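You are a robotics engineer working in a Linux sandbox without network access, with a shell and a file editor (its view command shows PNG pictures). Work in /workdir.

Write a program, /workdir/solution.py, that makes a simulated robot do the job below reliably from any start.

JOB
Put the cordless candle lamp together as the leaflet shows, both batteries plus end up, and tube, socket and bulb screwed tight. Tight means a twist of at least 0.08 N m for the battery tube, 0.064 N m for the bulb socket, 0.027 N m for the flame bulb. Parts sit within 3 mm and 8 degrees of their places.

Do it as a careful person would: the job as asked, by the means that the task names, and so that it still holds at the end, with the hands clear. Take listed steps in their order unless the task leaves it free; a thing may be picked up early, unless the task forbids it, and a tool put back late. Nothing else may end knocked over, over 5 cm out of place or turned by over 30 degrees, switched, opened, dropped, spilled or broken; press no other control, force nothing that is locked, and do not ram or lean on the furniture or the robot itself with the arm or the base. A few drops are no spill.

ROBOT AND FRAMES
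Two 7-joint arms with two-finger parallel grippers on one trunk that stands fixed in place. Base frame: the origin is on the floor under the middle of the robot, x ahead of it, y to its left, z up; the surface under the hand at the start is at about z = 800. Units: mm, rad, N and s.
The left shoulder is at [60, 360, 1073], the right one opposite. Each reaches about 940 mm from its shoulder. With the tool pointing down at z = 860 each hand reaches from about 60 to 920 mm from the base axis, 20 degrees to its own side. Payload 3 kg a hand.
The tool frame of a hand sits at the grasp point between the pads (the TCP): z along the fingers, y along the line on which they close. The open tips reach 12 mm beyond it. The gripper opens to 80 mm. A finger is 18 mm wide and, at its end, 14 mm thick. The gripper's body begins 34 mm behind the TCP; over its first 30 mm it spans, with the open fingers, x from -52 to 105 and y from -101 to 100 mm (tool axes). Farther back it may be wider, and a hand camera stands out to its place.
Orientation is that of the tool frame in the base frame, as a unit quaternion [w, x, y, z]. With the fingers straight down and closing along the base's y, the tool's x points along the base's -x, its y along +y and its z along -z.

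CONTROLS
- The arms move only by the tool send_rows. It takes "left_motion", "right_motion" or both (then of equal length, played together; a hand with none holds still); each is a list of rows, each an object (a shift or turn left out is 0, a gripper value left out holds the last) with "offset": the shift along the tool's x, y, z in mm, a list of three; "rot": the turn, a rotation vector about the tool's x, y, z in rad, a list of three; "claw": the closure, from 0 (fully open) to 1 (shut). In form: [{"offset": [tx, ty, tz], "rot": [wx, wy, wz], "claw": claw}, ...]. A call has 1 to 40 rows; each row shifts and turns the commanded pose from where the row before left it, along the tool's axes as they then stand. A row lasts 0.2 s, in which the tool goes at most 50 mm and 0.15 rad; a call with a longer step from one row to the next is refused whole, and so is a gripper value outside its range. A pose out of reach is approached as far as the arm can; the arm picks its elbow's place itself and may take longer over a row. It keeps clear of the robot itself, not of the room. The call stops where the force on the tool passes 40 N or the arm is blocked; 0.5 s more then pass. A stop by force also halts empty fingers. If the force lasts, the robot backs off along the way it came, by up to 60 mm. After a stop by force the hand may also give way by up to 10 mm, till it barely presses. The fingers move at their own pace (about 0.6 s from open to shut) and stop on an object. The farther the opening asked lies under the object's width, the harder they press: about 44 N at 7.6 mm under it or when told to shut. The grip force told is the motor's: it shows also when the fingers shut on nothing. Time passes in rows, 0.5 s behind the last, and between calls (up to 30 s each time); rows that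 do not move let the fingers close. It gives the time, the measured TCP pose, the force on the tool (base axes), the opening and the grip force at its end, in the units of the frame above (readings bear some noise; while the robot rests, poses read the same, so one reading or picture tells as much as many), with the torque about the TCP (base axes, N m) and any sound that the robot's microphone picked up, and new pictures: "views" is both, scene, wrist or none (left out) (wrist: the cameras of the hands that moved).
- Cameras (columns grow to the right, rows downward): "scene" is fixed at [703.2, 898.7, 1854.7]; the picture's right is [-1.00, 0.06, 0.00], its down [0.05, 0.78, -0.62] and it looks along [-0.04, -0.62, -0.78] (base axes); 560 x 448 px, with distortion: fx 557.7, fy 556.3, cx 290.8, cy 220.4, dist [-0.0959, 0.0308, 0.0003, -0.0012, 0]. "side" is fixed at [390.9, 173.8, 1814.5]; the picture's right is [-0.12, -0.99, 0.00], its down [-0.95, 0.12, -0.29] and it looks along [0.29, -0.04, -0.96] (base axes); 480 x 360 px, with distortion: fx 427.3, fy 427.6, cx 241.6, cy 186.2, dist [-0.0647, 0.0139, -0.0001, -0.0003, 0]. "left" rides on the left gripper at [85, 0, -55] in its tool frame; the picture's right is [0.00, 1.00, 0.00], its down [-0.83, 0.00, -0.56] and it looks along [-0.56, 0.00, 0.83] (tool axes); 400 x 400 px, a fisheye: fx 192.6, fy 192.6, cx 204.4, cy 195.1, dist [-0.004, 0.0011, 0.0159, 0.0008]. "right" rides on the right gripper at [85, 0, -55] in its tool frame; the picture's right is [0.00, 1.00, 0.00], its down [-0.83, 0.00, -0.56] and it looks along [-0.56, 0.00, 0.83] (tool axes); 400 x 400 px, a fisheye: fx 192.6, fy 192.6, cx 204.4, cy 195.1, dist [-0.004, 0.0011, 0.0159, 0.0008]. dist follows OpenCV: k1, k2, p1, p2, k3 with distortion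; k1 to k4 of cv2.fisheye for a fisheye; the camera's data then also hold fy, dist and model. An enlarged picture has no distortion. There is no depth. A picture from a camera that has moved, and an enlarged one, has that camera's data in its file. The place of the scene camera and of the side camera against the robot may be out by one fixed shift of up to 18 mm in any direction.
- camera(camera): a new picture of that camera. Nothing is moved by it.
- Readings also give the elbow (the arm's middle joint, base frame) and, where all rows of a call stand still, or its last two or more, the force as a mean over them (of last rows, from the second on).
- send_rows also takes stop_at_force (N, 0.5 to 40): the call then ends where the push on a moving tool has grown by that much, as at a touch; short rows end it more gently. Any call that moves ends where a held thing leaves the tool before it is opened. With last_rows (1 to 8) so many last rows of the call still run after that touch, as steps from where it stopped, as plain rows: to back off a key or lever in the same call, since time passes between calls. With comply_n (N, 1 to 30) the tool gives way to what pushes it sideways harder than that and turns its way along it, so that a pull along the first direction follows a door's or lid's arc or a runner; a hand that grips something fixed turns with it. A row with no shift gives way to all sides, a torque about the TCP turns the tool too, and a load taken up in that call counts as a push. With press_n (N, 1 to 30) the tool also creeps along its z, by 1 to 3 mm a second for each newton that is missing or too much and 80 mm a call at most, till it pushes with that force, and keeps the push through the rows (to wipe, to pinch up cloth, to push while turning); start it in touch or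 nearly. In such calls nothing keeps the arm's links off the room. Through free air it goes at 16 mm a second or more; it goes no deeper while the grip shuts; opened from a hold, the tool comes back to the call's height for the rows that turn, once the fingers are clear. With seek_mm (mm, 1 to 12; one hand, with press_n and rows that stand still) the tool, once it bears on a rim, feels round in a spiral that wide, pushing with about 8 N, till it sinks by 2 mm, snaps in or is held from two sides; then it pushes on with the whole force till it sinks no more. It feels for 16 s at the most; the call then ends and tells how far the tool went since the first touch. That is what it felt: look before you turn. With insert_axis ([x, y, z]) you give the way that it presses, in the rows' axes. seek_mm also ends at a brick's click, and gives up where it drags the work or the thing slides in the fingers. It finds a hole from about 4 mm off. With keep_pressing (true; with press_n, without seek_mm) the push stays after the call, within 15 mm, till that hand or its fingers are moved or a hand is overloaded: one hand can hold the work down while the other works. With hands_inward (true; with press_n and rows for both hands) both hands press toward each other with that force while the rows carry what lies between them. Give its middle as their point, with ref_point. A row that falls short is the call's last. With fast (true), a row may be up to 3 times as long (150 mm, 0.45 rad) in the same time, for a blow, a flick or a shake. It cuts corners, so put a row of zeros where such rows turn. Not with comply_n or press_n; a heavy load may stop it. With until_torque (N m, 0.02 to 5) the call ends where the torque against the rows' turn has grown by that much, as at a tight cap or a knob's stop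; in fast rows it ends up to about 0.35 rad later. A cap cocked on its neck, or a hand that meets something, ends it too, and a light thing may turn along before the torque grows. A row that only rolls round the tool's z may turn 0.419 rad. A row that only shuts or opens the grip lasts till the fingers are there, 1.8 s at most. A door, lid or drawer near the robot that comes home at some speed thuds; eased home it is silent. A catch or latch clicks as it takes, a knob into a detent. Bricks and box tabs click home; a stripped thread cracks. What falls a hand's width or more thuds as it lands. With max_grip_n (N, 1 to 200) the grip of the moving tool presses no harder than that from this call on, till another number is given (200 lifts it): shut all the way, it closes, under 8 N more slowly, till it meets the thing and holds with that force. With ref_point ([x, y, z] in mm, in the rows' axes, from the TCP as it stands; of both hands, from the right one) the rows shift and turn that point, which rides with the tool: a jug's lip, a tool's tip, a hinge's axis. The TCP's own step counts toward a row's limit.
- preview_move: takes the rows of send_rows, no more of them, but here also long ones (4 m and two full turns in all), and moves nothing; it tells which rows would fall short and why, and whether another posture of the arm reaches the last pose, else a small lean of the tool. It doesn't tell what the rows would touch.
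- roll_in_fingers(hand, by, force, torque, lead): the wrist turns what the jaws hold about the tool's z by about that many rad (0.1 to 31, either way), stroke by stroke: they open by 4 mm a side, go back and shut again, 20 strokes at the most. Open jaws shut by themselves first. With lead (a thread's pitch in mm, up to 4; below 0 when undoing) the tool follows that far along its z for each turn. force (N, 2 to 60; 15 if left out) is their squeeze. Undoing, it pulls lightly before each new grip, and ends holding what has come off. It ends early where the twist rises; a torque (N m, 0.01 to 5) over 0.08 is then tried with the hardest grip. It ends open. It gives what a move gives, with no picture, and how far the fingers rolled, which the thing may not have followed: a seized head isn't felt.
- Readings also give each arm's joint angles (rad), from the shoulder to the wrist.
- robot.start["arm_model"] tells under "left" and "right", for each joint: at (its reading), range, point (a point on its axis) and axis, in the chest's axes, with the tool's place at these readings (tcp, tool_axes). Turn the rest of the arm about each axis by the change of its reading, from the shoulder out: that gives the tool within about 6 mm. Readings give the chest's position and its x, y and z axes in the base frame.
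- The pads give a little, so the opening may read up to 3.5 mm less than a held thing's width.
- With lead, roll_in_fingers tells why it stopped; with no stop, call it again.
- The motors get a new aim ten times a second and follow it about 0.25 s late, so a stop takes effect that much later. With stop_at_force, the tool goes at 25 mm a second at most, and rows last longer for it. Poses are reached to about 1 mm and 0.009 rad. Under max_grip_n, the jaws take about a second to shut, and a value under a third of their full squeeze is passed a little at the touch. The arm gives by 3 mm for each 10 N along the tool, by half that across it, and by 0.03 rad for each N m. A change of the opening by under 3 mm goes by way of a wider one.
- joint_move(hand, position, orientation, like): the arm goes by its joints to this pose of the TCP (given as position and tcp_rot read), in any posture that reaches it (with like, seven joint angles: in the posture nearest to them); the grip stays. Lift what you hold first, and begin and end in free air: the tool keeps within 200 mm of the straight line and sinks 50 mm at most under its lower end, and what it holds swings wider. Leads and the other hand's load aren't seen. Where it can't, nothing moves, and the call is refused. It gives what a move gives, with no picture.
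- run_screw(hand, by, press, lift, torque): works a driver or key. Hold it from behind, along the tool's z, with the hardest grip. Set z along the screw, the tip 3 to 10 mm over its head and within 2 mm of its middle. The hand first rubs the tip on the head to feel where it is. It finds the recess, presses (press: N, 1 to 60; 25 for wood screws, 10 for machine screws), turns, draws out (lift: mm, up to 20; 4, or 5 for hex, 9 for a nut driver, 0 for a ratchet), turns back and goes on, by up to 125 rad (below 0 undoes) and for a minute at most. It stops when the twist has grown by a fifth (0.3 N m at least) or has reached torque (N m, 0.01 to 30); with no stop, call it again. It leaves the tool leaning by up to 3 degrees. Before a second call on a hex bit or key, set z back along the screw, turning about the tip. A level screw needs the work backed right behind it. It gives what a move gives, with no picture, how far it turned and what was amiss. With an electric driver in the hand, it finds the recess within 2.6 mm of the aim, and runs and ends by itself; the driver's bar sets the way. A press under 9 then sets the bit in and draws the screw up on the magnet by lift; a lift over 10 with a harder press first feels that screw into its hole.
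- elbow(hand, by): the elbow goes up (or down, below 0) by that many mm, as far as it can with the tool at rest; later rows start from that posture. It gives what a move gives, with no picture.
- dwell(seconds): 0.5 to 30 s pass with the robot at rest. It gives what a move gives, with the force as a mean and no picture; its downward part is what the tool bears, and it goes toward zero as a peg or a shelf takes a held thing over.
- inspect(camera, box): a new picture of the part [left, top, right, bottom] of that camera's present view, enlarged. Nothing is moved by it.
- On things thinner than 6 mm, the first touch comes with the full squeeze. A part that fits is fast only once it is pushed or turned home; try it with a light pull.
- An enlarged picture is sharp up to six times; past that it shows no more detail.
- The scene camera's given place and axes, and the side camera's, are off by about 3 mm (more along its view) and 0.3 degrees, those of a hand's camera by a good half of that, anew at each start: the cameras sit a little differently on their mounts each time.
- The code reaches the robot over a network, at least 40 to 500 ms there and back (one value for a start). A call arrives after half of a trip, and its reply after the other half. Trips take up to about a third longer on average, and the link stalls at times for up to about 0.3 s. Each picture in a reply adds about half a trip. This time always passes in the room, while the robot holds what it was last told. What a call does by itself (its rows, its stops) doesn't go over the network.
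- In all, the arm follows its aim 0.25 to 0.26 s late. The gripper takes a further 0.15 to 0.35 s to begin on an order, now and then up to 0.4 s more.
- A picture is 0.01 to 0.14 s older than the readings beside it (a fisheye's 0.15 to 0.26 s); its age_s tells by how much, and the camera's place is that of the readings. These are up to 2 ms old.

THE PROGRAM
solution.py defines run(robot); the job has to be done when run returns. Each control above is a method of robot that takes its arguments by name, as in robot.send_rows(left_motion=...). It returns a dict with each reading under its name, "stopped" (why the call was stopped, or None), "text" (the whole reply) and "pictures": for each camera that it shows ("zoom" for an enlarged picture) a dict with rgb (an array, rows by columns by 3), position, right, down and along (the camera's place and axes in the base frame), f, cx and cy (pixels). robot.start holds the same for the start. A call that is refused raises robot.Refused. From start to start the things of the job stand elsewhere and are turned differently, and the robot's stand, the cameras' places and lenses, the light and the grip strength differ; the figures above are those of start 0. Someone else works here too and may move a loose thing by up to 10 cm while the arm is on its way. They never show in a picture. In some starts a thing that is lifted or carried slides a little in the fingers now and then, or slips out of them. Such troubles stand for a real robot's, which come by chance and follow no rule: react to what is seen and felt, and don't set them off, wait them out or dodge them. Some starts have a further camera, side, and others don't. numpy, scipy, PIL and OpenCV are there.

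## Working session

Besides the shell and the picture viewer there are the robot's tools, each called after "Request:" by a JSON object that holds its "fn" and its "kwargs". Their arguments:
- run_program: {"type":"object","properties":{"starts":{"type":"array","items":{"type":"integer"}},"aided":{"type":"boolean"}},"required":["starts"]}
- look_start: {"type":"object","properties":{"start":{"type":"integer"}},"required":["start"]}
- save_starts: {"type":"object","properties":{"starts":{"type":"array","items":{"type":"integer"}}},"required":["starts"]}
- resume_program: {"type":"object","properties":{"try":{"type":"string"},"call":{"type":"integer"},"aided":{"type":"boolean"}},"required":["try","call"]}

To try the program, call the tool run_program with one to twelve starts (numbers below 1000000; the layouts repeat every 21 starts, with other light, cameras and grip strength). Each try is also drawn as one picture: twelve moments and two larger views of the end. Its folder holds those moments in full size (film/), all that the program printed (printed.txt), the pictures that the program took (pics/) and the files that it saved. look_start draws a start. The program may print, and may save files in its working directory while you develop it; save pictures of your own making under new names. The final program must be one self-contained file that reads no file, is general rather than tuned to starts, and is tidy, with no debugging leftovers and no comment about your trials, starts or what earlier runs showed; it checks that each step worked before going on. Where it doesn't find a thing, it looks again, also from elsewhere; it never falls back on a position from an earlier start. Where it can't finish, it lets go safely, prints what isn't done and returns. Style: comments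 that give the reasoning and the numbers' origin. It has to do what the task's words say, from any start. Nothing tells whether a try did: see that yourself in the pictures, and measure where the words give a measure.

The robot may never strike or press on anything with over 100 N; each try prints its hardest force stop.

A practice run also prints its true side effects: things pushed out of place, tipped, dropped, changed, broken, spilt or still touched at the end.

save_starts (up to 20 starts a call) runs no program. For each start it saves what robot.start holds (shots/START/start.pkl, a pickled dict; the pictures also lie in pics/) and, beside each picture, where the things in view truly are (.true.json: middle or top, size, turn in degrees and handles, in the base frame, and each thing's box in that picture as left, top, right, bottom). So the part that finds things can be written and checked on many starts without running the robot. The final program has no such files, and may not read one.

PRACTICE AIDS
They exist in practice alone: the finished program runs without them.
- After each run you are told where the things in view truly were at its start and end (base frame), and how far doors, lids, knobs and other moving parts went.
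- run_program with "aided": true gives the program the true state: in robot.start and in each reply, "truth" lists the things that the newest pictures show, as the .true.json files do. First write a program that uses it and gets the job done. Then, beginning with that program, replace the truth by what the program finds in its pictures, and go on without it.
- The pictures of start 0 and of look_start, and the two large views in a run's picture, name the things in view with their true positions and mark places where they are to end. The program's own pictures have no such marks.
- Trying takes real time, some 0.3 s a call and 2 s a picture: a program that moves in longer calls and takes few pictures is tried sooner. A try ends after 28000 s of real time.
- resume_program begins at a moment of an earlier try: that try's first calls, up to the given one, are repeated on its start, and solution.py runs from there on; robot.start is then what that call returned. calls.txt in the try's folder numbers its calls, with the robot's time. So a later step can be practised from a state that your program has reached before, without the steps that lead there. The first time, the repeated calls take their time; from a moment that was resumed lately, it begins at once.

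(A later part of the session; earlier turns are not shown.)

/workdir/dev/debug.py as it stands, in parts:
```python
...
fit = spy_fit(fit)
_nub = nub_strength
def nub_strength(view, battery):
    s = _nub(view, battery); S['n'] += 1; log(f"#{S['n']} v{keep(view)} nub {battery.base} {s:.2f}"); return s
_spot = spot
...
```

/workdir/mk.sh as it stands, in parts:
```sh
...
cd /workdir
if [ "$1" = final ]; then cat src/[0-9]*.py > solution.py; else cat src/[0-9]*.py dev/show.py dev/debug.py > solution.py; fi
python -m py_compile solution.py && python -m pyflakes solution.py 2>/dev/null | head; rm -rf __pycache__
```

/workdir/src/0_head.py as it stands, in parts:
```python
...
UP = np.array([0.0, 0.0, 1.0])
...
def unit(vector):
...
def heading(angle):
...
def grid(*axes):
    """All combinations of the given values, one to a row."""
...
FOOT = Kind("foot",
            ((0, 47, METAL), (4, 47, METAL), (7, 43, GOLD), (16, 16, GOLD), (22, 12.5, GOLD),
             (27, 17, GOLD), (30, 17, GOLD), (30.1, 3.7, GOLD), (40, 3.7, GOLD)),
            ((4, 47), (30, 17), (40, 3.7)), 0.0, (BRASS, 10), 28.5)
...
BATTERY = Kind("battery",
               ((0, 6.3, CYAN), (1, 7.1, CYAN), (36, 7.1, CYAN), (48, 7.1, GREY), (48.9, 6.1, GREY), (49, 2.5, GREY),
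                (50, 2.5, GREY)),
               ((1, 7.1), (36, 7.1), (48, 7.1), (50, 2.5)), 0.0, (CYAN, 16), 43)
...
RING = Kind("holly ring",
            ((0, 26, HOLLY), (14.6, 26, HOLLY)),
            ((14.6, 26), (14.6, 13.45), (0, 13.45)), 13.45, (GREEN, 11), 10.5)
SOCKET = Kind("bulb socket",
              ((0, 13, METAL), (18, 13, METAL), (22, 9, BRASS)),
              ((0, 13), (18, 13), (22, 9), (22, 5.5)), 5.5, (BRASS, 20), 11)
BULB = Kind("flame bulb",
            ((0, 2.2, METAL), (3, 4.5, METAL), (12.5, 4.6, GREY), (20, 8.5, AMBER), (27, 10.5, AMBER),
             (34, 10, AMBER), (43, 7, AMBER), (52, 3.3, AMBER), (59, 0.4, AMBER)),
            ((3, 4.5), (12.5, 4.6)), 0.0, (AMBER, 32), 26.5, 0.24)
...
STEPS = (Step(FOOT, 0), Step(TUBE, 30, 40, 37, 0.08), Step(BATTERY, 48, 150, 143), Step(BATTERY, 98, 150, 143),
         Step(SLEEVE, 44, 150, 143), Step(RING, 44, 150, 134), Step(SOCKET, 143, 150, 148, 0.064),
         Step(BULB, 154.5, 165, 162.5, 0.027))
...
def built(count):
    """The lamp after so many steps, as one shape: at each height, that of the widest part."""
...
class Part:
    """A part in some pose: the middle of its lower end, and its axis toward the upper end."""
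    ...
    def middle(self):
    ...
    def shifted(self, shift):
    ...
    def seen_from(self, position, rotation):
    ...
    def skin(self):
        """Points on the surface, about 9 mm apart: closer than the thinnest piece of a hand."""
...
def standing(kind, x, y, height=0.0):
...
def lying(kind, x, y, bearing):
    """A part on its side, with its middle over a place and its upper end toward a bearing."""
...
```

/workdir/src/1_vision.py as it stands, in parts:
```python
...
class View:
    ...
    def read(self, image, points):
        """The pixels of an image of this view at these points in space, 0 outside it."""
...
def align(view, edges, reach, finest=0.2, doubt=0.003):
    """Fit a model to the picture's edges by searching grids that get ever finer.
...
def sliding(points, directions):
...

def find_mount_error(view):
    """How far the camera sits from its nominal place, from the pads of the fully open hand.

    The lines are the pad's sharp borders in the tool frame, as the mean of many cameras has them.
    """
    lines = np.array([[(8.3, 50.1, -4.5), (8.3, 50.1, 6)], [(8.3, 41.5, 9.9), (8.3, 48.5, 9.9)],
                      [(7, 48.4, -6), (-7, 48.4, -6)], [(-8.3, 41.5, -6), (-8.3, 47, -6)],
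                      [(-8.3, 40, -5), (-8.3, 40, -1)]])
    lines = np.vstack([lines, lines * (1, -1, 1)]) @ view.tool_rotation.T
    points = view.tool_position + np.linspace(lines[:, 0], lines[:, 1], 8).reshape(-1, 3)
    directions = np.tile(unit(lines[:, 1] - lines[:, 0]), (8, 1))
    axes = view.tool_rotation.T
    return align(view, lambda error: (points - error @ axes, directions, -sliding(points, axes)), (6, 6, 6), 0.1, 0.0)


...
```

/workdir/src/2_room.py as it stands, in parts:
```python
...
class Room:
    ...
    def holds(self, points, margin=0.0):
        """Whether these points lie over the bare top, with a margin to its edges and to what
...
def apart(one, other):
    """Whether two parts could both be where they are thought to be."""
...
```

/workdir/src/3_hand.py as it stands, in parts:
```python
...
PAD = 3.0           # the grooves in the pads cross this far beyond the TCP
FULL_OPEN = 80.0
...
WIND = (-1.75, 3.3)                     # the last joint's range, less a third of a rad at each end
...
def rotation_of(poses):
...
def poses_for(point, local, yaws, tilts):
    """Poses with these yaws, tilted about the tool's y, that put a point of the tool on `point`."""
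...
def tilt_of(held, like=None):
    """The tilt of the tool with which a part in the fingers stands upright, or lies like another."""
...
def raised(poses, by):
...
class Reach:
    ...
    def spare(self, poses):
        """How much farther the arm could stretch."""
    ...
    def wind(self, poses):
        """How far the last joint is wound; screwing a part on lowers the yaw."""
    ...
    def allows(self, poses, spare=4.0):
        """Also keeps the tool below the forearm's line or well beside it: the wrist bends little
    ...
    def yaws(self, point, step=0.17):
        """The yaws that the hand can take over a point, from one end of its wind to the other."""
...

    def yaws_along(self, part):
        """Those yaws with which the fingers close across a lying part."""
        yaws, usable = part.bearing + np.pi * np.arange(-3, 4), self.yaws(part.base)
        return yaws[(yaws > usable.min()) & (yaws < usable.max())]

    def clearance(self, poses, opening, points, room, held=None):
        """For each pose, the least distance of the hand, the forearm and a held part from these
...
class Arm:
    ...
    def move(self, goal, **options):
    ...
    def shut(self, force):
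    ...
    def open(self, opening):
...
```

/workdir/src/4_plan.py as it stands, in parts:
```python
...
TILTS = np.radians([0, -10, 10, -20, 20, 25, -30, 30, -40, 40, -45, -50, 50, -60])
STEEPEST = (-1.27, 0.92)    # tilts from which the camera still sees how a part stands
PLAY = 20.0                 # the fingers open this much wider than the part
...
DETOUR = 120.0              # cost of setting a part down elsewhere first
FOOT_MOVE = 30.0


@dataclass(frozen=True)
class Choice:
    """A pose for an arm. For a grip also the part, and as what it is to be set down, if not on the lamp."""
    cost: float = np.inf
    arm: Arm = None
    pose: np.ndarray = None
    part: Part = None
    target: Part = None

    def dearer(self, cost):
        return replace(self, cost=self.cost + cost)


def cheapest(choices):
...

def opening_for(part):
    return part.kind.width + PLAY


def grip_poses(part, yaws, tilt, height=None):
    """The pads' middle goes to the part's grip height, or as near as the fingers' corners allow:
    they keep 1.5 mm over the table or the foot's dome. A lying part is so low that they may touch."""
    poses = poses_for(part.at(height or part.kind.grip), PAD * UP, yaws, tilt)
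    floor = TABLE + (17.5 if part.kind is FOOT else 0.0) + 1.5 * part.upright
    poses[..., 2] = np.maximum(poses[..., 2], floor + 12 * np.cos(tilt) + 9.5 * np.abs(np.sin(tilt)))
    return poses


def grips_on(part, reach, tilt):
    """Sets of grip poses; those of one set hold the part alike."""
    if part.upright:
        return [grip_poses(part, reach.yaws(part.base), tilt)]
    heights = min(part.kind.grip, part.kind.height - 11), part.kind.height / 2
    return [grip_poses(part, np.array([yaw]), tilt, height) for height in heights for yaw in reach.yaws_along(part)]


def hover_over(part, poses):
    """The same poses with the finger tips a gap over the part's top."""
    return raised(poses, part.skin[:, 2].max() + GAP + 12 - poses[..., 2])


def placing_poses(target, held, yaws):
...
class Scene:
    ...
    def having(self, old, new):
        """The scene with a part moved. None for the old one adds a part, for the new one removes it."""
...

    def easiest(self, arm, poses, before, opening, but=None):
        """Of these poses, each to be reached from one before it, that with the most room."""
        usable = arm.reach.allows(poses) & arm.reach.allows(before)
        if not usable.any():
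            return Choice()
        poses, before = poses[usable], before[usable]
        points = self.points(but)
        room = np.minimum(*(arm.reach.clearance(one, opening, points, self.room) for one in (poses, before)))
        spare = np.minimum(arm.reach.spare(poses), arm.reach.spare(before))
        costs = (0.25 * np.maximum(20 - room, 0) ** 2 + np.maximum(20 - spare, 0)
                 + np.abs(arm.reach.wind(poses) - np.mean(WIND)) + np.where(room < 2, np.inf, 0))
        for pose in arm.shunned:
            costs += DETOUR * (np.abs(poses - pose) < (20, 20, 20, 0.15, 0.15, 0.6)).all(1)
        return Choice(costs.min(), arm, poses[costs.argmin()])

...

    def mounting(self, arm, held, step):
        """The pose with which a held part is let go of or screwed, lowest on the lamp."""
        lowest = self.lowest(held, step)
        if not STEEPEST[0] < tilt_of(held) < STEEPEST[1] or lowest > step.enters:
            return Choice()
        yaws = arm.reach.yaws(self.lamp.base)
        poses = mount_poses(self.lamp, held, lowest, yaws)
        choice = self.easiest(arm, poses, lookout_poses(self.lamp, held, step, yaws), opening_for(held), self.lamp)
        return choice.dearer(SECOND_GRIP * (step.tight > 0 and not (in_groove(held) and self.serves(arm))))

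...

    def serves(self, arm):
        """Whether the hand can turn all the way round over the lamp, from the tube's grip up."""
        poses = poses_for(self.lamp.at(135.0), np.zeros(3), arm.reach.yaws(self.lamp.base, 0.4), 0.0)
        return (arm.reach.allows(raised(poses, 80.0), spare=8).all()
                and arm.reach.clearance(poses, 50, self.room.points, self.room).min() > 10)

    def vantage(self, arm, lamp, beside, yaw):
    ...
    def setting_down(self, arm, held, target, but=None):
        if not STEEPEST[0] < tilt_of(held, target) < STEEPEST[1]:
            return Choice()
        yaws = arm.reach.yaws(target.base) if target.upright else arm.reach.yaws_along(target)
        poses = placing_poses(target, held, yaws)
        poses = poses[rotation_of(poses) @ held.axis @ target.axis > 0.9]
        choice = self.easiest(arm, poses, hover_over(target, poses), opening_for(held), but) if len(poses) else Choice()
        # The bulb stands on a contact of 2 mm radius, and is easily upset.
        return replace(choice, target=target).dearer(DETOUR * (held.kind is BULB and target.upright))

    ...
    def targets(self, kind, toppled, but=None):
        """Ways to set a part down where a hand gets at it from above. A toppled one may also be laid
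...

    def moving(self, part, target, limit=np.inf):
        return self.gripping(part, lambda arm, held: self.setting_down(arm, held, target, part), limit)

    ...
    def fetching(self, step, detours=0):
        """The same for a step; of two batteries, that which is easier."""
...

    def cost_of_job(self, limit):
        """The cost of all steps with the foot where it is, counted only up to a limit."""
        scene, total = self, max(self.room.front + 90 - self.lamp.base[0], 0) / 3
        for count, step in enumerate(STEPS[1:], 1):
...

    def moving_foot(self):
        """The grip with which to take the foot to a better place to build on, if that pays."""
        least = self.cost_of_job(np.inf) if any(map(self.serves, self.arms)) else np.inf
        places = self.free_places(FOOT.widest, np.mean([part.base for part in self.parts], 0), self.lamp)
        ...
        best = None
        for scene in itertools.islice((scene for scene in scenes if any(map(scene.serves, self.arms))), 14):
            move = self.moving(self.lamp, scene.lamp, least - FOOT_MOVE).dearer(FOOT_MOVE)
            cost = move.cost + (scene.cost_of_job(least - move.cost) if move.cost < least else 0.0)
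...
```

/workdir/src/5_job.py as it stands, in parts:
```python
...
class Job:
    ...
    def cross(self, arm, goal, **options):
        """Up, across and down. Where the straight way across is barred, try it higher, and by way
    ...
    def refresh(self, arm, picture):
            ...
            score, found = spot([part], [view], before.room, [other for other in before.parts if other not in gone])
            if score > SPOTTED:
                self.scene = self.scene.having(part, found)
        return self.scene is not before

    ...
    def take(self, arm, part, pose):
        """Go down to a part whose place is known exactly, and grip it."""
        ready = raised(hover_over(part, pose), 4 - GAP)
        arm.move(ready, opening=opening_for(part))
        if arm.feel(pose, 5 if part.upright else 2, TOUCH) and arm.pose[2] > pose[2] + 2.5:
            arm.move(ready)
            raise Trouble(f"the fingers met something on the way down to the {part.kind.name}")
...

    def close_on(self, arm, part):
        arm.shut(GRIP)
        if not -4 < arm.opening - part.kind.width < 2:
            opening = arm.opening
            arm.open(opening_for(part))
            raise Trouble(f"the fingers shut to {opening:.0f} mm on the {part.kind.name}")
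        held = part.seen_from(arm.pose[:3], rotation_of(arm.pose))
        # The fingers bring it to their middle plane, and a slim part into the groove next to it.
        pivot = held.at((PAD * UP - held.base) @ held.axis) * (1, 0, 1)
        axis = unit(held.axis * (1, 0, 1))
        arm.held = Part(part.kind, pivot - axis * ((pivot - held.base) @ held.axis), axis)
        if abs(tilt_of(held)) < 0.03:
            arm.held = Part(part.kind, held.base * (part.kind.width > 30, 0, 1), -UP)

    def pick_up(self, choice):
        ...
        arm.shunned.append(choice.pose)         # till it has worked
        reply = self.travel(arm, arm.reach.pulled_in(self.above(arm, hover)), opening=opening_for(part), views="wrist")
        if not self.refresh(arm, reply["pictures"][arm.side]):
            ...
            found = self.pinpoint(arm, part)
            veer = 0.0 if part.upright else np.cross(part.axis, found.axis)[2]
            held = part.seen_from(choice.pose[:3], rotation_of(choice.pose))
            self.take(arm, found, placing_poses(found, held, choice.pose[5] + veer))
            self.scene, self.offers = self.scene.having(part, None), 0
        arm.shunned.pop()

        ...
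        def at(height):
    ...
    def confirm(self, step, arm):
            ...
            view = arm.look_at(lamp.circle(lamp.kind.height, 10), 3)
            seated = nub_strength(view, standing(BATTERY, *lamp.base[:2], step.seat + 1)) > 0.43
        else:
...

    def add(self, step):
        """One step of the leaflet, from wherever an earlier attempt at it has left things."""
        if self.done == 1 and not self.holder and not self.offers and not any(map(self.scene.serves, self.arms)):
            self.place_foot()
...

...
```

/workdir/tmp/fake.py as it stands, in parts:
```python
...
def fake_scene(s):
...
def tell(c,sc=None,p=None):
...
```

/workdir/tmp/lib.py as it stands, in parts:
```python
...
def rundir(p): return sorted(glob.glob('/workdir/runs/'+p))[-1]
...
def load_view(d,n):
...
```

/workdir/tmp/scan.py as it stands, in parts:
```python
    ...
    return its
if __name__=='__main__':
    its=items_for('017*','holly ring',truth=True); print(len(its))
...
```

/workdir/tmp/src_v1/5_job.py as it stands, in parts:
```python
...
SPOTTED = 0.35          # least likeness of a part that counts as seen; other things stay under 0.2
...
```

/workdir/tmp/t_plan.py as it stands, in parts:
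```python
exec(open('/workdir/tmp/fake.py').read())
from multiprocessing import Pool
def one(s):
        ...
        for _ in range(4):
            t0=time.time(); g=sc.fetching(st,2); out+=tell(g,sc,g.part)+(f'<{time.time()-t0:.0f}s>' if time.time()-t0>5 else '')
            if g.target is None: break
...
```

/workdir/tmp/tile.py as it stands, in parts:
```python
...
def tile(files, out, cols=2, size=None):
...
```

View /workdir/tmp/a.png

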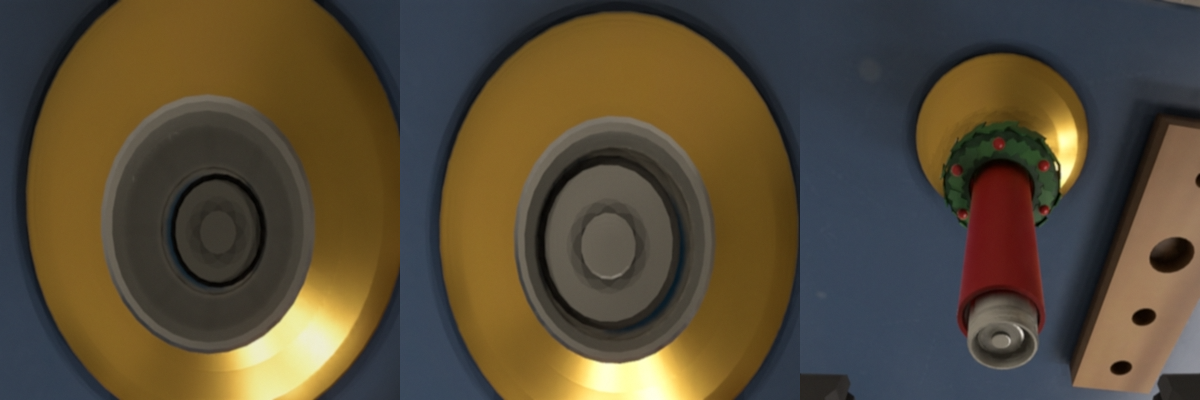

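```bash
cd /workdir; cat > tmp/sub.py <<'E'
def sub(p,*pairs):
    s=open('/workdir/'+p).read()
    for a,b in pairs:
        assert s.count(a)==1,(p,a,s.count(a))
        s=s.replace(a,b)
    open('/workdir/'+p,'w').write(s)
E
python - <<'E'
exec(open('tmp/sub.py').read())
s=open('src/1_vision.py').read()
a=s.index('def nub_strength'); b=s.index('def find_mount_error')
s=s[:a]+'''def cap_strength(view, battery):
    """How clearly the rim and the nub of a battery's plus end show; it has 1 mm of play in the tube."""
    angles = np.arange(24) * np.pi / 12
    points = np.vstack([battery.at(height) + radius * heading(angles) for height, radius in battery.kind.rims[-2:]])
    along = np.tile(heading(angles + np.pi / 2), (2, 1))
    return align(view, lambda shift: (points + shift, along, sliding(points, np.eye(3))), (1.5, 1.5, 2))[1]


'''+s[b:]
open('src/1_vision.py','w').write(s)
sub('src/5_job.py',("nub_strength(view, standing(BATTERY, *lamp.base[:2], step.seat + 1)) > 0.43","cap_strength(view, standing(BATTERY, *lamp.base[:2], step.seat + 1)) > 0.4"),
("""            if score > SPOTTED:
                self.scene = self.scene.having(part, found)""","""            if score > SPOTTED and np.linalg.norm(found.base - part.base) > 5:
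                self.scene = self.scene.having(part, found)"""))
sub('dev/debug.py',("""_nub = nub_strength
def nub_strength(view, battery):""","""_nub = cap_strength
def cap_strength(view, battery):"""),("nub {battery.base} {s:.2f}","cap {battery.base} {s:.2f} other level {_nub(view, battery.shifted(UP * (50 if battery.base[2] < 870 else -50))):.2f}"))
sub('src/4_plan.py',('''    def serves(self, arm):
        """Whether the hand can turn all the way round over the lamp, from the tube's grip up."""
        poses = poses_for(self.lamp.at(135.0), np.zeros(3), arm.reach.yaws(self.lamp.base, 0.4), 0.0)
        return (arm.reach.allows(raised(poses, 80.0), spare=8).all()
                and arm.reach.clearance(poses, 50, self.room.points, self.room).min() > 10)
''','''    def serves(self, arm, margin=0.0):
        """Whether the hand can turn all the way round over the lamp, from the tube's grip up."""
        poses = poses_for(self.lamp.at(135.0), np.zeros(3), arm.reach.yaws(self.lamp.base, 0.4), 0.0)
        return (arm.reach.allows(raised(poses, 80.0), spare=5 + margin).all()
                and arm.reach.clearance(poses, 50, self.room.points, self.room).min() > 5 + margin)

    @property
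    def workable(self):
        """With a margin, since the foot creeps by up to a centimetre while parts are screwed on."""
        return any(self.serves(arm, 12.0) for arm in self.arms)
'''),("if any(map(self.serves, self.arms)) else np.inf","if self.workable else np.inf"),
("if any(map(scene.serves, self.arms))), 14)","if scene.workable), 14)"))
sub('src/5_job.py',("not any(map(self.scene.serves, self.arms))","not any(map(self.scene.serves, self.arms))"))
E
cat > tmp/d5.py <<'E'
exec(open('/workdir/tmp/lib.py').read())
d=rundir('022*')
for n,b in ((31,[838.1,-371,849]),(40,[838.9,-371,899])):
    v=load_view(d,n); print([round(cap_strength(v,standing(BATTERY,b[0],b[1],z)),2) for z in (49,99,75)])
E
python tmp/d5.py
cat > tmp/t_lie.py <<'E'
exec(open('/workdir/tmp/fake.py').read())
from multiprocessing import Pool
import os
def site(s):
    f=f'/workdir/tmp/site{s}.pkl'
    if not os.path.exists(f):
        mv=fake_scene(s).moving_foot(); pickle.dump(mv and mv.target.base,open(f,'wb'))
    return pickle.load(open(f,'rb'))
def one(s):
    sc=fake_scene(s); b=site(s); rng=np.random.default_rng(s+int(os.environ.get('SEED',0)))
    if b is not None: sc.lamp=Part(FOOT,b,UP)
    out=f'{s%21} '
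    for n,st in enumerate(STEPS[1:],1):
        sc=replace(sc,lamp=replace(sc.lamp,kind=built(n)))
        g=sc.fetching(st); part=g.part or [p for p in sc.loose if p.kind is st.kind][0]
        if st.kind not in (RING,SOCKET):
            for _ in range(100):
                a=rng.uniform(0,6.28); new=lying(st.kind,*(part.base+heading(a)*(st.kind.height/2+5)+heading(a+1.57)*rng.normal()*15)[:2],a)
                if sc.room.holds(new.skin).all() and all(np.linalg.norm(new.skin[:,None]-o.skin,axis=-1).min()>3 and apart(new,o) for o in sc.parts if o is not part): break
            s2=replace(sc,loose=[p for p in sc.loose if p is not part and (p.kind is not st.kind)]+[new])
            out+=f' | {st.kind.name.split()[-1][:4]} '
            for _ in range(4):
                t0=time.time(); g=s2.fetching(st,2); out+=tell(g)+(f'<{time.time()-t0:.0f}s>' if time.time()-t0>15 else '')
                if g.target is None: break
                out+=f'[{g.part.kind.name.split()[-1][:4]}{"^" if g.target.upright else "_"}]'; s2=s2.having(g.part,g.target)
            if g.arm is None: out+=f'{new.middle[:2]}@{np.degrees(a):.0f}'
        sc=sc.having(part,None)
    return out
for o in Pool(2).imap(one,list(map(int,sys.argv[1:])) if len(sys.argv)>1 else range(21,41)): print(o,flush=True)
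E
OMP_NUM_THREADS=1 OPENBLAS_NUM_THREADS=1 timeout 570 python tmp/t_lie.py 2>&1 | cut -c1-300
```

```text
[np.float64(0.57), np.float64(0.31), np.float64(0.25)]
[np.float64(0.26), np.float64(0.62), np.float64(0.34)]
0  | tube NONE[905.7 -82.5]@281 | batt r-45:126 | batt r0:182[batt_]l20:31 | slee NONE[ 708.3 -119.7]@343 | bulb r10:41
1  | tube r0:212[batt^]l25:82 | batt r0:459<98s>[bulb^]r-10:173[batt_]r20:33 | batt NONE[655.4 142.1]@172 | slee NONE[876.8  12. ]@151 | bulb NONE[754.6   9. ]@133
2  | tube l-45:111 | batt r10:193[batt_]r20:50 | batt r20:31 | slee NONE[774.2   1.3]@73 | bulb NONE[658.4 -39.5]@149
3  | tube NONE<46s>[ 857.5 -225.6]@315 | batt r-20:275<34s>[batt_]r20:32 | batt NONE[ 943.  -168.2]@136 | slee r0:162[ring^]r20:40 | bulb r10:40
4  | tube NONE[ 885.7 -195. ]@58 | batt l0:161[batt_]l20:31 | batt r-20:202[batt_]r20:31 | slee l20:32 | bulb r10:40
5  | tube l-10:324<15s>[tube_]r25:118 | batt NONE[ 733.8 -254.5]@228 | batt r0:174[batt_]r20:53 | slee l20:31 | bulb l10:43
6  | tube r0:260[tube_]r25:77 | batt l10:179[batt_]l20:31 | batt r20:46 | slee NONE[ 919.4 -321.7]@277 | bulb r10:42
7  | tube NONE[ 867.4 -278.4]@276 | batt l0:193[ring^]l20:57 | batt r0:546<181s>[bulb^]r-30:306[batt_]r20:31 | slee NONE[886.1 -67. ]@119 | bulb r10:41
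8  | tube NONE[ 862.6 -133.2]@18 | batt r10:265[batt_]r20:31 | batt r0:197[batt_]r20:55 | slee r0:165[slee_]r20:34 | bulb NONE[ 891.6 -201.5]@284
9  | tube NONE[801.1 -96.1]@33 | batt r-30:247[batt_]r-40:52 | batt r-40:52 | slee r0:245[slee_]r20:40 | bulb r10:45
10  | tube r25:82 | batt r20:33 | batt NONE[ 859.1 -257.8]@102 | slee r-10:166[slee_]r20:32 | bulb r10:42
11  | tube r25:95 | batt r20:102 | batt r0:169[batt_]l20:32 | slee r0:192[slee_]r20:69 | bulb r10:42
12  | tube NONE[ 845.7 -354.1]@327 | batt r10:301<58s>[sock^]l-10:162<19s>[slee^]r20:30 | batt NONE[ 881.4 -335.6]@272 | slee r10:210[slee_]r20:32 | bulb r10:123
13  | tube l25:140 | batt l0:239<17s>[batt_]l20:31 | batt l20:32 | slee r20:290[slee_]r20:100 | bulb r10:41
14  | tube r25:78 | batt r0:179[batt_]r20:56 | batt r0:221[batt_]r20:56 | slee NONE[ 900.2 -107.3]@43 | bulb r10:49
15  | tube r10:231[tube_]r25:82 | batt r0:171[batt_]l20:32 | batt l-10:270[batt_]l20:31 | slee r0:247[slee_]r20:47 | bulb r0:202[bulb_]r10:41
```

```bash
cd /workdir; cat > tmp/t_why.py <<'E'
exec(open('/workdir/tmp/fake.py').read())
CASES=[(21,1,905.7,-82.5,281),(21,4,708.3,-119.7,343),(22,3,655.4,142.1,172),(22,4,876.8,12,151),(22,7,754.6,9,133),(23,4,774.2,1.3,73),(23,7,658.4,-39.5,149),(24,1,857.5,-225.6,315),(24,3,943,-168.2,136),(25,1,885.7,-195,58),(26,2,733.8,-254.5,228),(27,4,919.4,-321.7,277),(28,1,867.4,-278.4,276),(29,1,862.6,-133.2,18),(29,7,891.6,-201.5,284),(31,3,859.1,-257.8,102),(33,1,845.7,-354.1,327),(33,3,881.4,-335.6,272),(35,4,900.2,-107.3,43)]
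def case(s,n,x,y,a):
    sc=fake_scene(s); b=pickle.load(open(f'/workdir/tmp/site{s}.pkl','rb'))
    if b is not None: sc.lamp=Part(FOOT,b,UP)
    st=STEPS[n]; sc.lamp=replace(sc.lamp,kind=built(n)); later=[t.kind for t in STEPS[n+1:] if t.kind is not st.kind]
    new=lying(st.kind,x,y,np.radians(a)); sc.loose=[p for p in sc.loose if p.kind in later]+[new]; return sc,new,st
if __name__=='__main__' and sys.argv[0].endswith('t_why.py'):
  for c in CASES:
    sc,new,st=case(*c); res=[]
    for arm in sc.arms:
        for tilt in TILTS:
            for poses in grips_on(new,arm.reach,tilt):
                h=hover_over(new,poses); sp=min(arm.reach.spare(poses)[0],arm.reach.spare(h)[0]); ok=arm.reach.allows(poses,-999)[0]&arm.reach.allows(h,-999)[0]
                cl={k:min(arm.reach.clearance(p,opening_for(new),pts,sc.room)[0] for p in (poses,h)) for k,pts in [('wall/table',np.zeros((0,3))),('room',sc.room.points),('lamp',sc.lamp.skin)]}
                k=min(cl,key=lambda k:cl[k]-0.01*(k=='wall/table'))
                if ok and cl['wall/table']>2 or tilt==0: res.append((min(sp-4,cl[k]-2),f'{arm.side[0]}{np.degrees(tilt):.0f} sp{sp:.0f} {k}{cl[k]:.0f}'))
    print(c[0]%21,st.kind.name,c[2:],'lamp',sc.lamp.base[:2],[r[1] for r in sorted(res)[::-1][:3]])
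E
python tmp/t_why.py
```

```text
0 battery tube (905.7, -82.5, 281) lamp [712.   8.] ['r0 sp-80 wall/table-23', 'r0 sp-84 wall/table-14', 'l0 sp-148 room-15']
0 candle sleeve (708.3, -119.7, 343) lamp [712.   8.] ['r25 sp6 room0', 'r25 sp37 room0', 'r25 sp171 room0']
1 battery (655.4, 142.1, 172) lamp [607.  97.] ['r25 sp84 lamp0', 'r25 sp75 lamp0', 'r20 sp76 lamp0']
1 candle sleeve (876.8, 12, 151) lamp [607.  97.] ['l20 sp15 lamp-12', 'l-20 sp15 lamp-12', 'l10 sp-13 room0']
1 flame bulb (754.6, 9, 133) lamp [607.  97.] ['r10 sp9 room0', 'r10 sp8 room0', 'r0 sp19 room0']
2 candle sleeve (774.2, 1.3, 73) lamp [726.  51.] ['r25 sp56 room0', 'r25 sp33 lamp0', 'r20 sp48 lamp0']
2 flame bulb (658.4, -39.5, 149) lamp [726.  51.] ['r-45 sp175 lamp0', 'r25 sp74 room0', 'r25 sp72 room0']
3 battery tube (857.5, -225.6, 315) lamp [ 822. -373.] ['r20 sp32 room21', 'r-20 sp32 room21', 'r-30 sp21 wall/table25']
3 battery (943, -168.2, 136) lamp [ 822. -373.] ['r0 sp-90 wall/table-32', 'r0 sp-90 wall/table-23', 'r0 sp-98 wall/table-43']
4 battery tube (885.7, -195, 58) lamp [607.  -9.] ['r0 sp-36 wall/table-50', 'r0 sp-69 wall/table-74', 'l0 sp-188 wall/table-74']
5 battery (733.8, -254.5, 228) lamp [694. -80.] ['r25 sp189 room0', 'r25 sp179 room0', 'r20 sp180 room0']
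6 candle sleeve (919.4, -321.7, 277) lamp [682. -38.] ['r0 sp-55 wall/table-77', 'r0 sp-55 wall/table-77', 'r0 sp-58 wall/table-82']
7 battery tube (867.4, -278.4, 276) lamp [ 767. -118.] ['r0 sp-6 room10', 'r0 sp-6 room10', 'r10 sp-7 room14']
8 battery tube (862.6, -133.2, 18) lamp [ 822. -288.] ['r25 sp45 room0', 'r20 sp33 room0', 'r10 sp5 room0']
8 flame bulb (891.6, -201.5, 284) lamp [ 822. -288.] ['r10 sp-40 wall/table3', 'r-10 sp-40 wall/table3', 'r10 sp-40 wall/table2']
10 battery (859.1, -257.8, 102) lamp [713.  31.] ['r0 sp1 wall/table-14', 'r0 sp1 wall/table-14', 'r0 sp-0 wall/table-17']
12 battery tube (845.7, -354.1, 327) lamp [622. 117.] ['r10 sp48 room33', 'r-30 sp90 wall/table26', 'r20 sp71 room20']
12 battery (881.4, -335.6, 272) lamp [622. 117.] ['r0 sp-16 wall/table-38', 'r0 sp-16 wall/table-38', 'r0 sp-17 wall/table-39']
14 candle sleeve (900.2, -107.3, 43) lamp [622. -13.] ['r0 sp-72 wall/table-61', 'r0 sp-104 wall/table-88', 'l0 sp-155 wall/table-61']
```

```bash
cd /workdir; python - <<'E'
exec(open('tmp/sub.py').read())
s=open('src/4_plan.py').read()
def cut(a,b,new):
    global s
    i=s.index(a); j=s.index(b,i); s=s[:i]+new+s[j:]
cut('def opening_for','def grip_poses','''def opening_for(part, skew=0.0):
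    """Askew, the part also passes along the fingers' 18 mm."""
    return min((part.kind.width + 18 * np.sin(skew)) / np.cos(skew) + PLAY, FULL_OPEN)


''')
cut('def grips_on','def hover_over','''def grips_on(part, reach, tilt, skew):
    """A standing part can be gripped at any yaw, a lying one anywhere along it."""
    if part.upright:
        return grip_poses(part, reach.yaws(part.base), tilt)
    kind = part.kind
    heights = [kind.grip] if kind is BULB else np.linspace(11, kind.height - 11, int(kind.height / 25) + 1)
    return np.vstack([grip_poses(part, reach.yaws_along(part, skew), tilt, height) for height in heights])


def in_fingers(part, pose):
    """The part in the tool frame once the fingers have shut. They bring it to their middle plane,
    and a slim part that is about along them into their grooves."""
    held = part.seen_from(pose[:3], rotation_of(pose))
    if held.axis[2] < -0.9995:
        return Part(part.kind, held.base * (part.kind.width > 30, 0, 1), -UP)
    height, axis = (PAD * UP - held.base) @ held.axis, unit(held.axis * (1, 0, 1))
    return Part(part.kind, held.at(height) * (1, 0, 1) - height * axis, axis)


''')
cut('    def easiest','    def mounting','''    def costs(self, arm, poses, before, opening, but=None):
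        """How tight each of these poses is, when it is to be reached from one before it."""
        costs = np.full(len(poses), np.inf)
        usable = arm.reach.allows(poses) & arm.reach.allows(before) if len(poses) else []
        if np.any(usable):
            points, both = self.points(but), (poses[usable], before[usable])
            room = np.min([arm.reach.clearance(one, opening, points, self.room) for one in both], 0)
            spare = np.min([arm.reach.spare(one) for one in both], 0)
            costs[usable] = (0.25 * np.maximum(20 - room, 0) ** 2 + np.maximum(20 - spare, 0)
                             + np.abs(arm.reach.wind(both[0]) - np.mean(WIND)) + np.where(room < 2, np.inf, 0))
        for pose in arm.shunned:
            costs += DETOUR * (np.abs(poses - pose) < (20, 20, 20, 0.15, 0.15, 0.6)).all(1)
        return costs

    def easiest(self, arm, poses, before, opening, but=None):
        costs = self.costs(arm, poses, before, opening, but)
        return cheapest(Choice(cost, arm, pose) for cost, pose in zip(costs, poses))

    def gripping(self, part, then, limit=np.inf):
        """The best grip on a part, counting then(arm, held), the choice that would follow it."""
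        best = Choice()
        for skew, tilt, arm in itertools.product(SKEWS[:1 if part.upright else None], TILTS, self.arms):
            # With a positive tilt the camera is under the hand and sees the table too flatly.
            effort = np.degrees(abs(tilt) * (1.5 if tilt > 0 else 1.0) + 2 * skew)
            if effort >= min(best.cost, limit):
                continue
            poses, opening = grips_on(part, arm.reach, tilt, skew), opening_for(part, skew)
            costs = self.costs(arm, poses, hover_over(part, poses), opening, part) + effort
            for index in np.argsort(costs)[:1 if part.upright else None]:
                if costs[index] < min(best.cost, limit):
                    after = then(arm, in_fingers(part, poses[index]))
                    best = cheapest([best, Choice(costs[index] + after.cost, arm, poses[index], opening, part, after.target)])
        return best

''')
cut('    def moving(','    def cost_of_job','''    def moving(self, part, options, limit=np.inf):
        """The best grip with which to set a part down as one of the options has it."""
        def then(arm, held):
            return cheapest(self.setting_down(arm, held, option.target, part).dearer(option.cost) for option in options)

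        return self.gripping(part, then, limit - cheapest(options).cost) if options else Choice()

    def bringing(self, part, step, detours=0, limit=np.inf):
        """The first grip of the best way to bring a part to the lamp. On each detour, the part itself
        or one of its neighbours is set down elsewhere."""
        best = self.gripping(part, lambda arm, held: self.mounting(arm, held, step), limit)
        nearest = sorted(self.loose, key=lambda other: np.linalg.norm(other.middle - part.middle))
        for mover in nearest[:4] if detours else ():
            def rest(target):
                scene, goal = self.having(mover, target), target if mover is part else part
                return Choice(scene.bringing(goal, step, detours - 1, left).cost + DETOUR, target=target)

            limit = min(limit, best.cost)
            left = limit - DETOUR - self.gripping(mover, lambda arm, held: Choice(0.0), limit - DETOUR).cost
            if left > 0 and (mover is part or rest(None).cost < left + DETOUR):
                options = (rest(target) for target in self.targets(mover.kind, not mover.upright, mover))
                options = list(itertools.islice((option for option in options if option.cost < left + DETOUR), 6))
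                best = cheapest([best, self.moving(mover, options, limit)])
        return best

    def fetching(self, step, detours=0):
        """The same for a step, with as few detours as will do; of two batteries, that which is easier."""
        best = Choice()
        for count in range(detours + 1):
            for part in self.loose if best.cost > (2 * count - 1) * DETOUR else ():
                if part.kind is step.kind:
                    best = cheapest([best, self.bringing(part, step, count, min(best.cost, HOPELESS))])
        return best

''')
s=s.replace("self.moving(self.lamp, scene.lamp, least - FOOT_MOVE).dearer(FOOT_MOVE)","self.moving(self.lamp, [Choice(FOOT_MOVE, target=scene.lamp)], least)")
s=s.replace("""    pose: np.ndarray = None
""","""    pose: np.ndarray = None
    opening: float = None
""")
s=s.replace('''    """A pose for an arm. For a grip also the part, and as what it is to be set down, if not on the lamp."""''','''    """A pose for an arm. For a grip also the fingers' opening, the part, and how that is to be set
    down, if not on the lamp."""''')
s=s.replace("""STEEPEST =""","""SKEWS = np.radians([0, 30, 55])     # the shutting fingers turn a lying part by this much
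STEEPEST =""")
s=s.replace("FOOT_MOVE = 30.0\n","FOOT_MOVE = 30.0\nHOPELESS = 900.0\n")
s=s.replace("""        poses = placing_poses(target, held, yaws)
        poses = poses[rotation_of(poses) @ held.axis @ target.axis > 0.9]
        choice = self.easiest(arm, poses, hover_over(target, poses), opening_for(held), but) if len(poses) else Choice()
""","""        poses = placing_poses(target, held, yaws)
        poses = poses[rotation_of(poses) @ held.axis @ target.axis > 0.9]
        choice = self.easiest(arm, poses, hover_over(target, poses), opening_for(held), but)
""")
open('src/4_plan.py','w').write(s)
sub('src/3_hand.py',('''    def yaws_along(self, part):
        """Those yaws with which the fingers close across a lying part."""
        yaws, usable = part.bearing + np.pi * np.arange(-3, 4), self.yaws(part.base)
''','''    def yaws_along(self, part, skew=0.0):
        """Those yaws with which the fingers close across a lying part, or so much askew of that."""
        yaws = part.bearing + grid(np.pi * np.arange(-3, 4), np.unique([-skew, skew])).sum(1)
        usable = self.yaws(part.base)
'''))
sub('src/5_job.py',("""        held = part.seen_from(arm.pose[:3], rotation_of(arm.pose))
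        # The fingers bring it to their middle plane, and a slim part into the groove next to it.
        pivot = held.at((PAD * UP - held.base) @ held.axis) * (1, 0, 1)
        axis = unit(held.axis * (1, 0, 1))
        arm.held = Part(part.kind, pivot - axis * ((pivot - held.base) @ held.axis), axis)
        if abs(tilt_of(held)) < 0.03:
            arm.held = Part(part.kind, held.base * (part.kind.width > 30, 0, 1), -UP)
""","""        arm.held = in_fingers(part, arm.pose)
"""),
("opening=opening_for(part), views=\"wrist\")","opening=choice.opening, views=\"wrist\")"),
("""            veer = 0.0 if part.upright else np.cross(part.axis, found.axis)[2]
            held = part.seen_from(choice.pose[:3], rotation_of(choice.pose))
            self.take(arm, found, placing_poses(found, held, choice.pose[5] + veer))
""","""            local = part.seen_from(choice.pose[:3], rotation_of(choice.pose)).base
            yaw = choice.pose[5] + np.cross(part.axis, found.axis)[2]
            self.take(arm, found, poses_for(found.base, local, yaw, choice.pose[3:5] @ -heading(yaw + np.pi / 2)[:2]))
"""),
("arm.move(ready, opening=opening_for(part))","arm.move(ready)"),
("""        if not -4 < arm.opening - part.kind.width < 2:
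            opening = arm.opening
            arm.open(opening_for(part))
""","""        if not -4 < arm.opening - part.kind.width < 2:
            opening = arm.opening
            arm.open(max(opening, part.kind.width) + PLAY)
"""))
E
cat > tmp/t_case.py <<'E'
exec(open('/workdir/tmp/t_why.py').read())
from multiprocessing import Pool
def one(c):
    s2,new,st=case(*c); out=f'{c[0]%21} {st.kind.name} {c[2:]} '
    for _ in range(4):
        t0=time.time(); g=s2.fetching(st,2); out+=tell(g)+f'<{time.time()-t0:.0f}s>'+(f'o{g.opening:.0f}' if g.arm else '')
        if g.target is None: break
        out+=f'[{g.part.kind.name.split()[-1][:4]}{"^" if g.target.upright else "_"}]'; s2=s2.having(g.part,g.target)
    return out
for o in Pool(2).imap(one,CASES): print(o,flush=True)
E
rm tmp/site22.pkl; OMP_NUM_THREADS=1 OPENBLAS_NUM_THREADS=1 python tmp/t_plan.py 22 24 | cut -c1-250;  python - <<'E'
import pickle,numpy as np
pickle.dump(np.array([607.,97,800]),open('/workdir/tmp/site22.pkl','wb'))
E
OMP_NUM_THREADS=1 OPENBLAS_NUM_THREADS=1 timeout 500 python tmp/t_case.py
```

```text
1 foot [ 852. -233.] -> [607.  97.] r10:46 18s serves [1, 1] | tube r-10:36(c37,s24,w2.0) batt r0:1 batt l0:1 slee r50:157(c3,s16,w-0.1) ring l0:0 sock r0:9 bulb r0:5
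3 foot [ 861. -317.] -> [ 822. -373.] r-10:41 8s serves [1, 0] | tube r0:0 batt r0:0 batt r0:240(c45,s59,w0.9)[slee->[ 672. -373.]]r-50:120(c5,s7,w3.0) slee r0:1 ring r0:1 sock r0:15 bulb r0:1
0 battery tube (905.7, -82.5, 281) NONE<8s>
0 candle sleeve (708.3, -119.7, 343) r20:74<1s>o45
1 battery (655.4, 142.1, 172) l0:227<12s>o34[batt_]r20:33<1s>o34
1 candle sleeve (876.8, 12, 151) NONE<9s>
1 flame bulb (754.6, 9, 133) r20:276<6s>o54[bulb_]r10:41<0s>o41
2 candle sleeve (774.2, 1.3, 73) r-10:275<13s>o45[slee_]r20:88<1s>o45
2 flame bulb (658.4, -39.5, 149) l10:102<0s>o54
3 battery tube (857.5, -225.6, 315) r25:169<7s>o52
3 battery (943, -168.2, 136) r0:320<9s>o45[slee^]r-40:200<1s>o70
4 battery tube (885.7, -195, 58) r20:513<30s>o79[tube_]r25:179<5s>o52
5 battery (733.8, -254.5, 228) r-20:291<11s>o34[batt_]r20:61<1s>o34
6 candle sleeve (919.4, -321.7, 277) NONE<6s>
7 battery tube (867.4, -278.4, 276) r25:178<1s>o52
8 battery tube (862.6, -133.2, 18) r0:326<100s>o45[slee^]r-10:206<6s>o39[tube_]r25:73<0s>o39
8 flame bulb (891.6, -201.5, 284) NONE<1s>
10 battery (859.1, -257.8, 102) r20:124<1s>o47
12 battery tube (845.7, -354.1, 327) r30:253<7s>o79
12 battery (881.4, -335.6, 272) NONE<17s>
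14 candle sleeve (900.2, -107.3, 43) NONE<39s>
```

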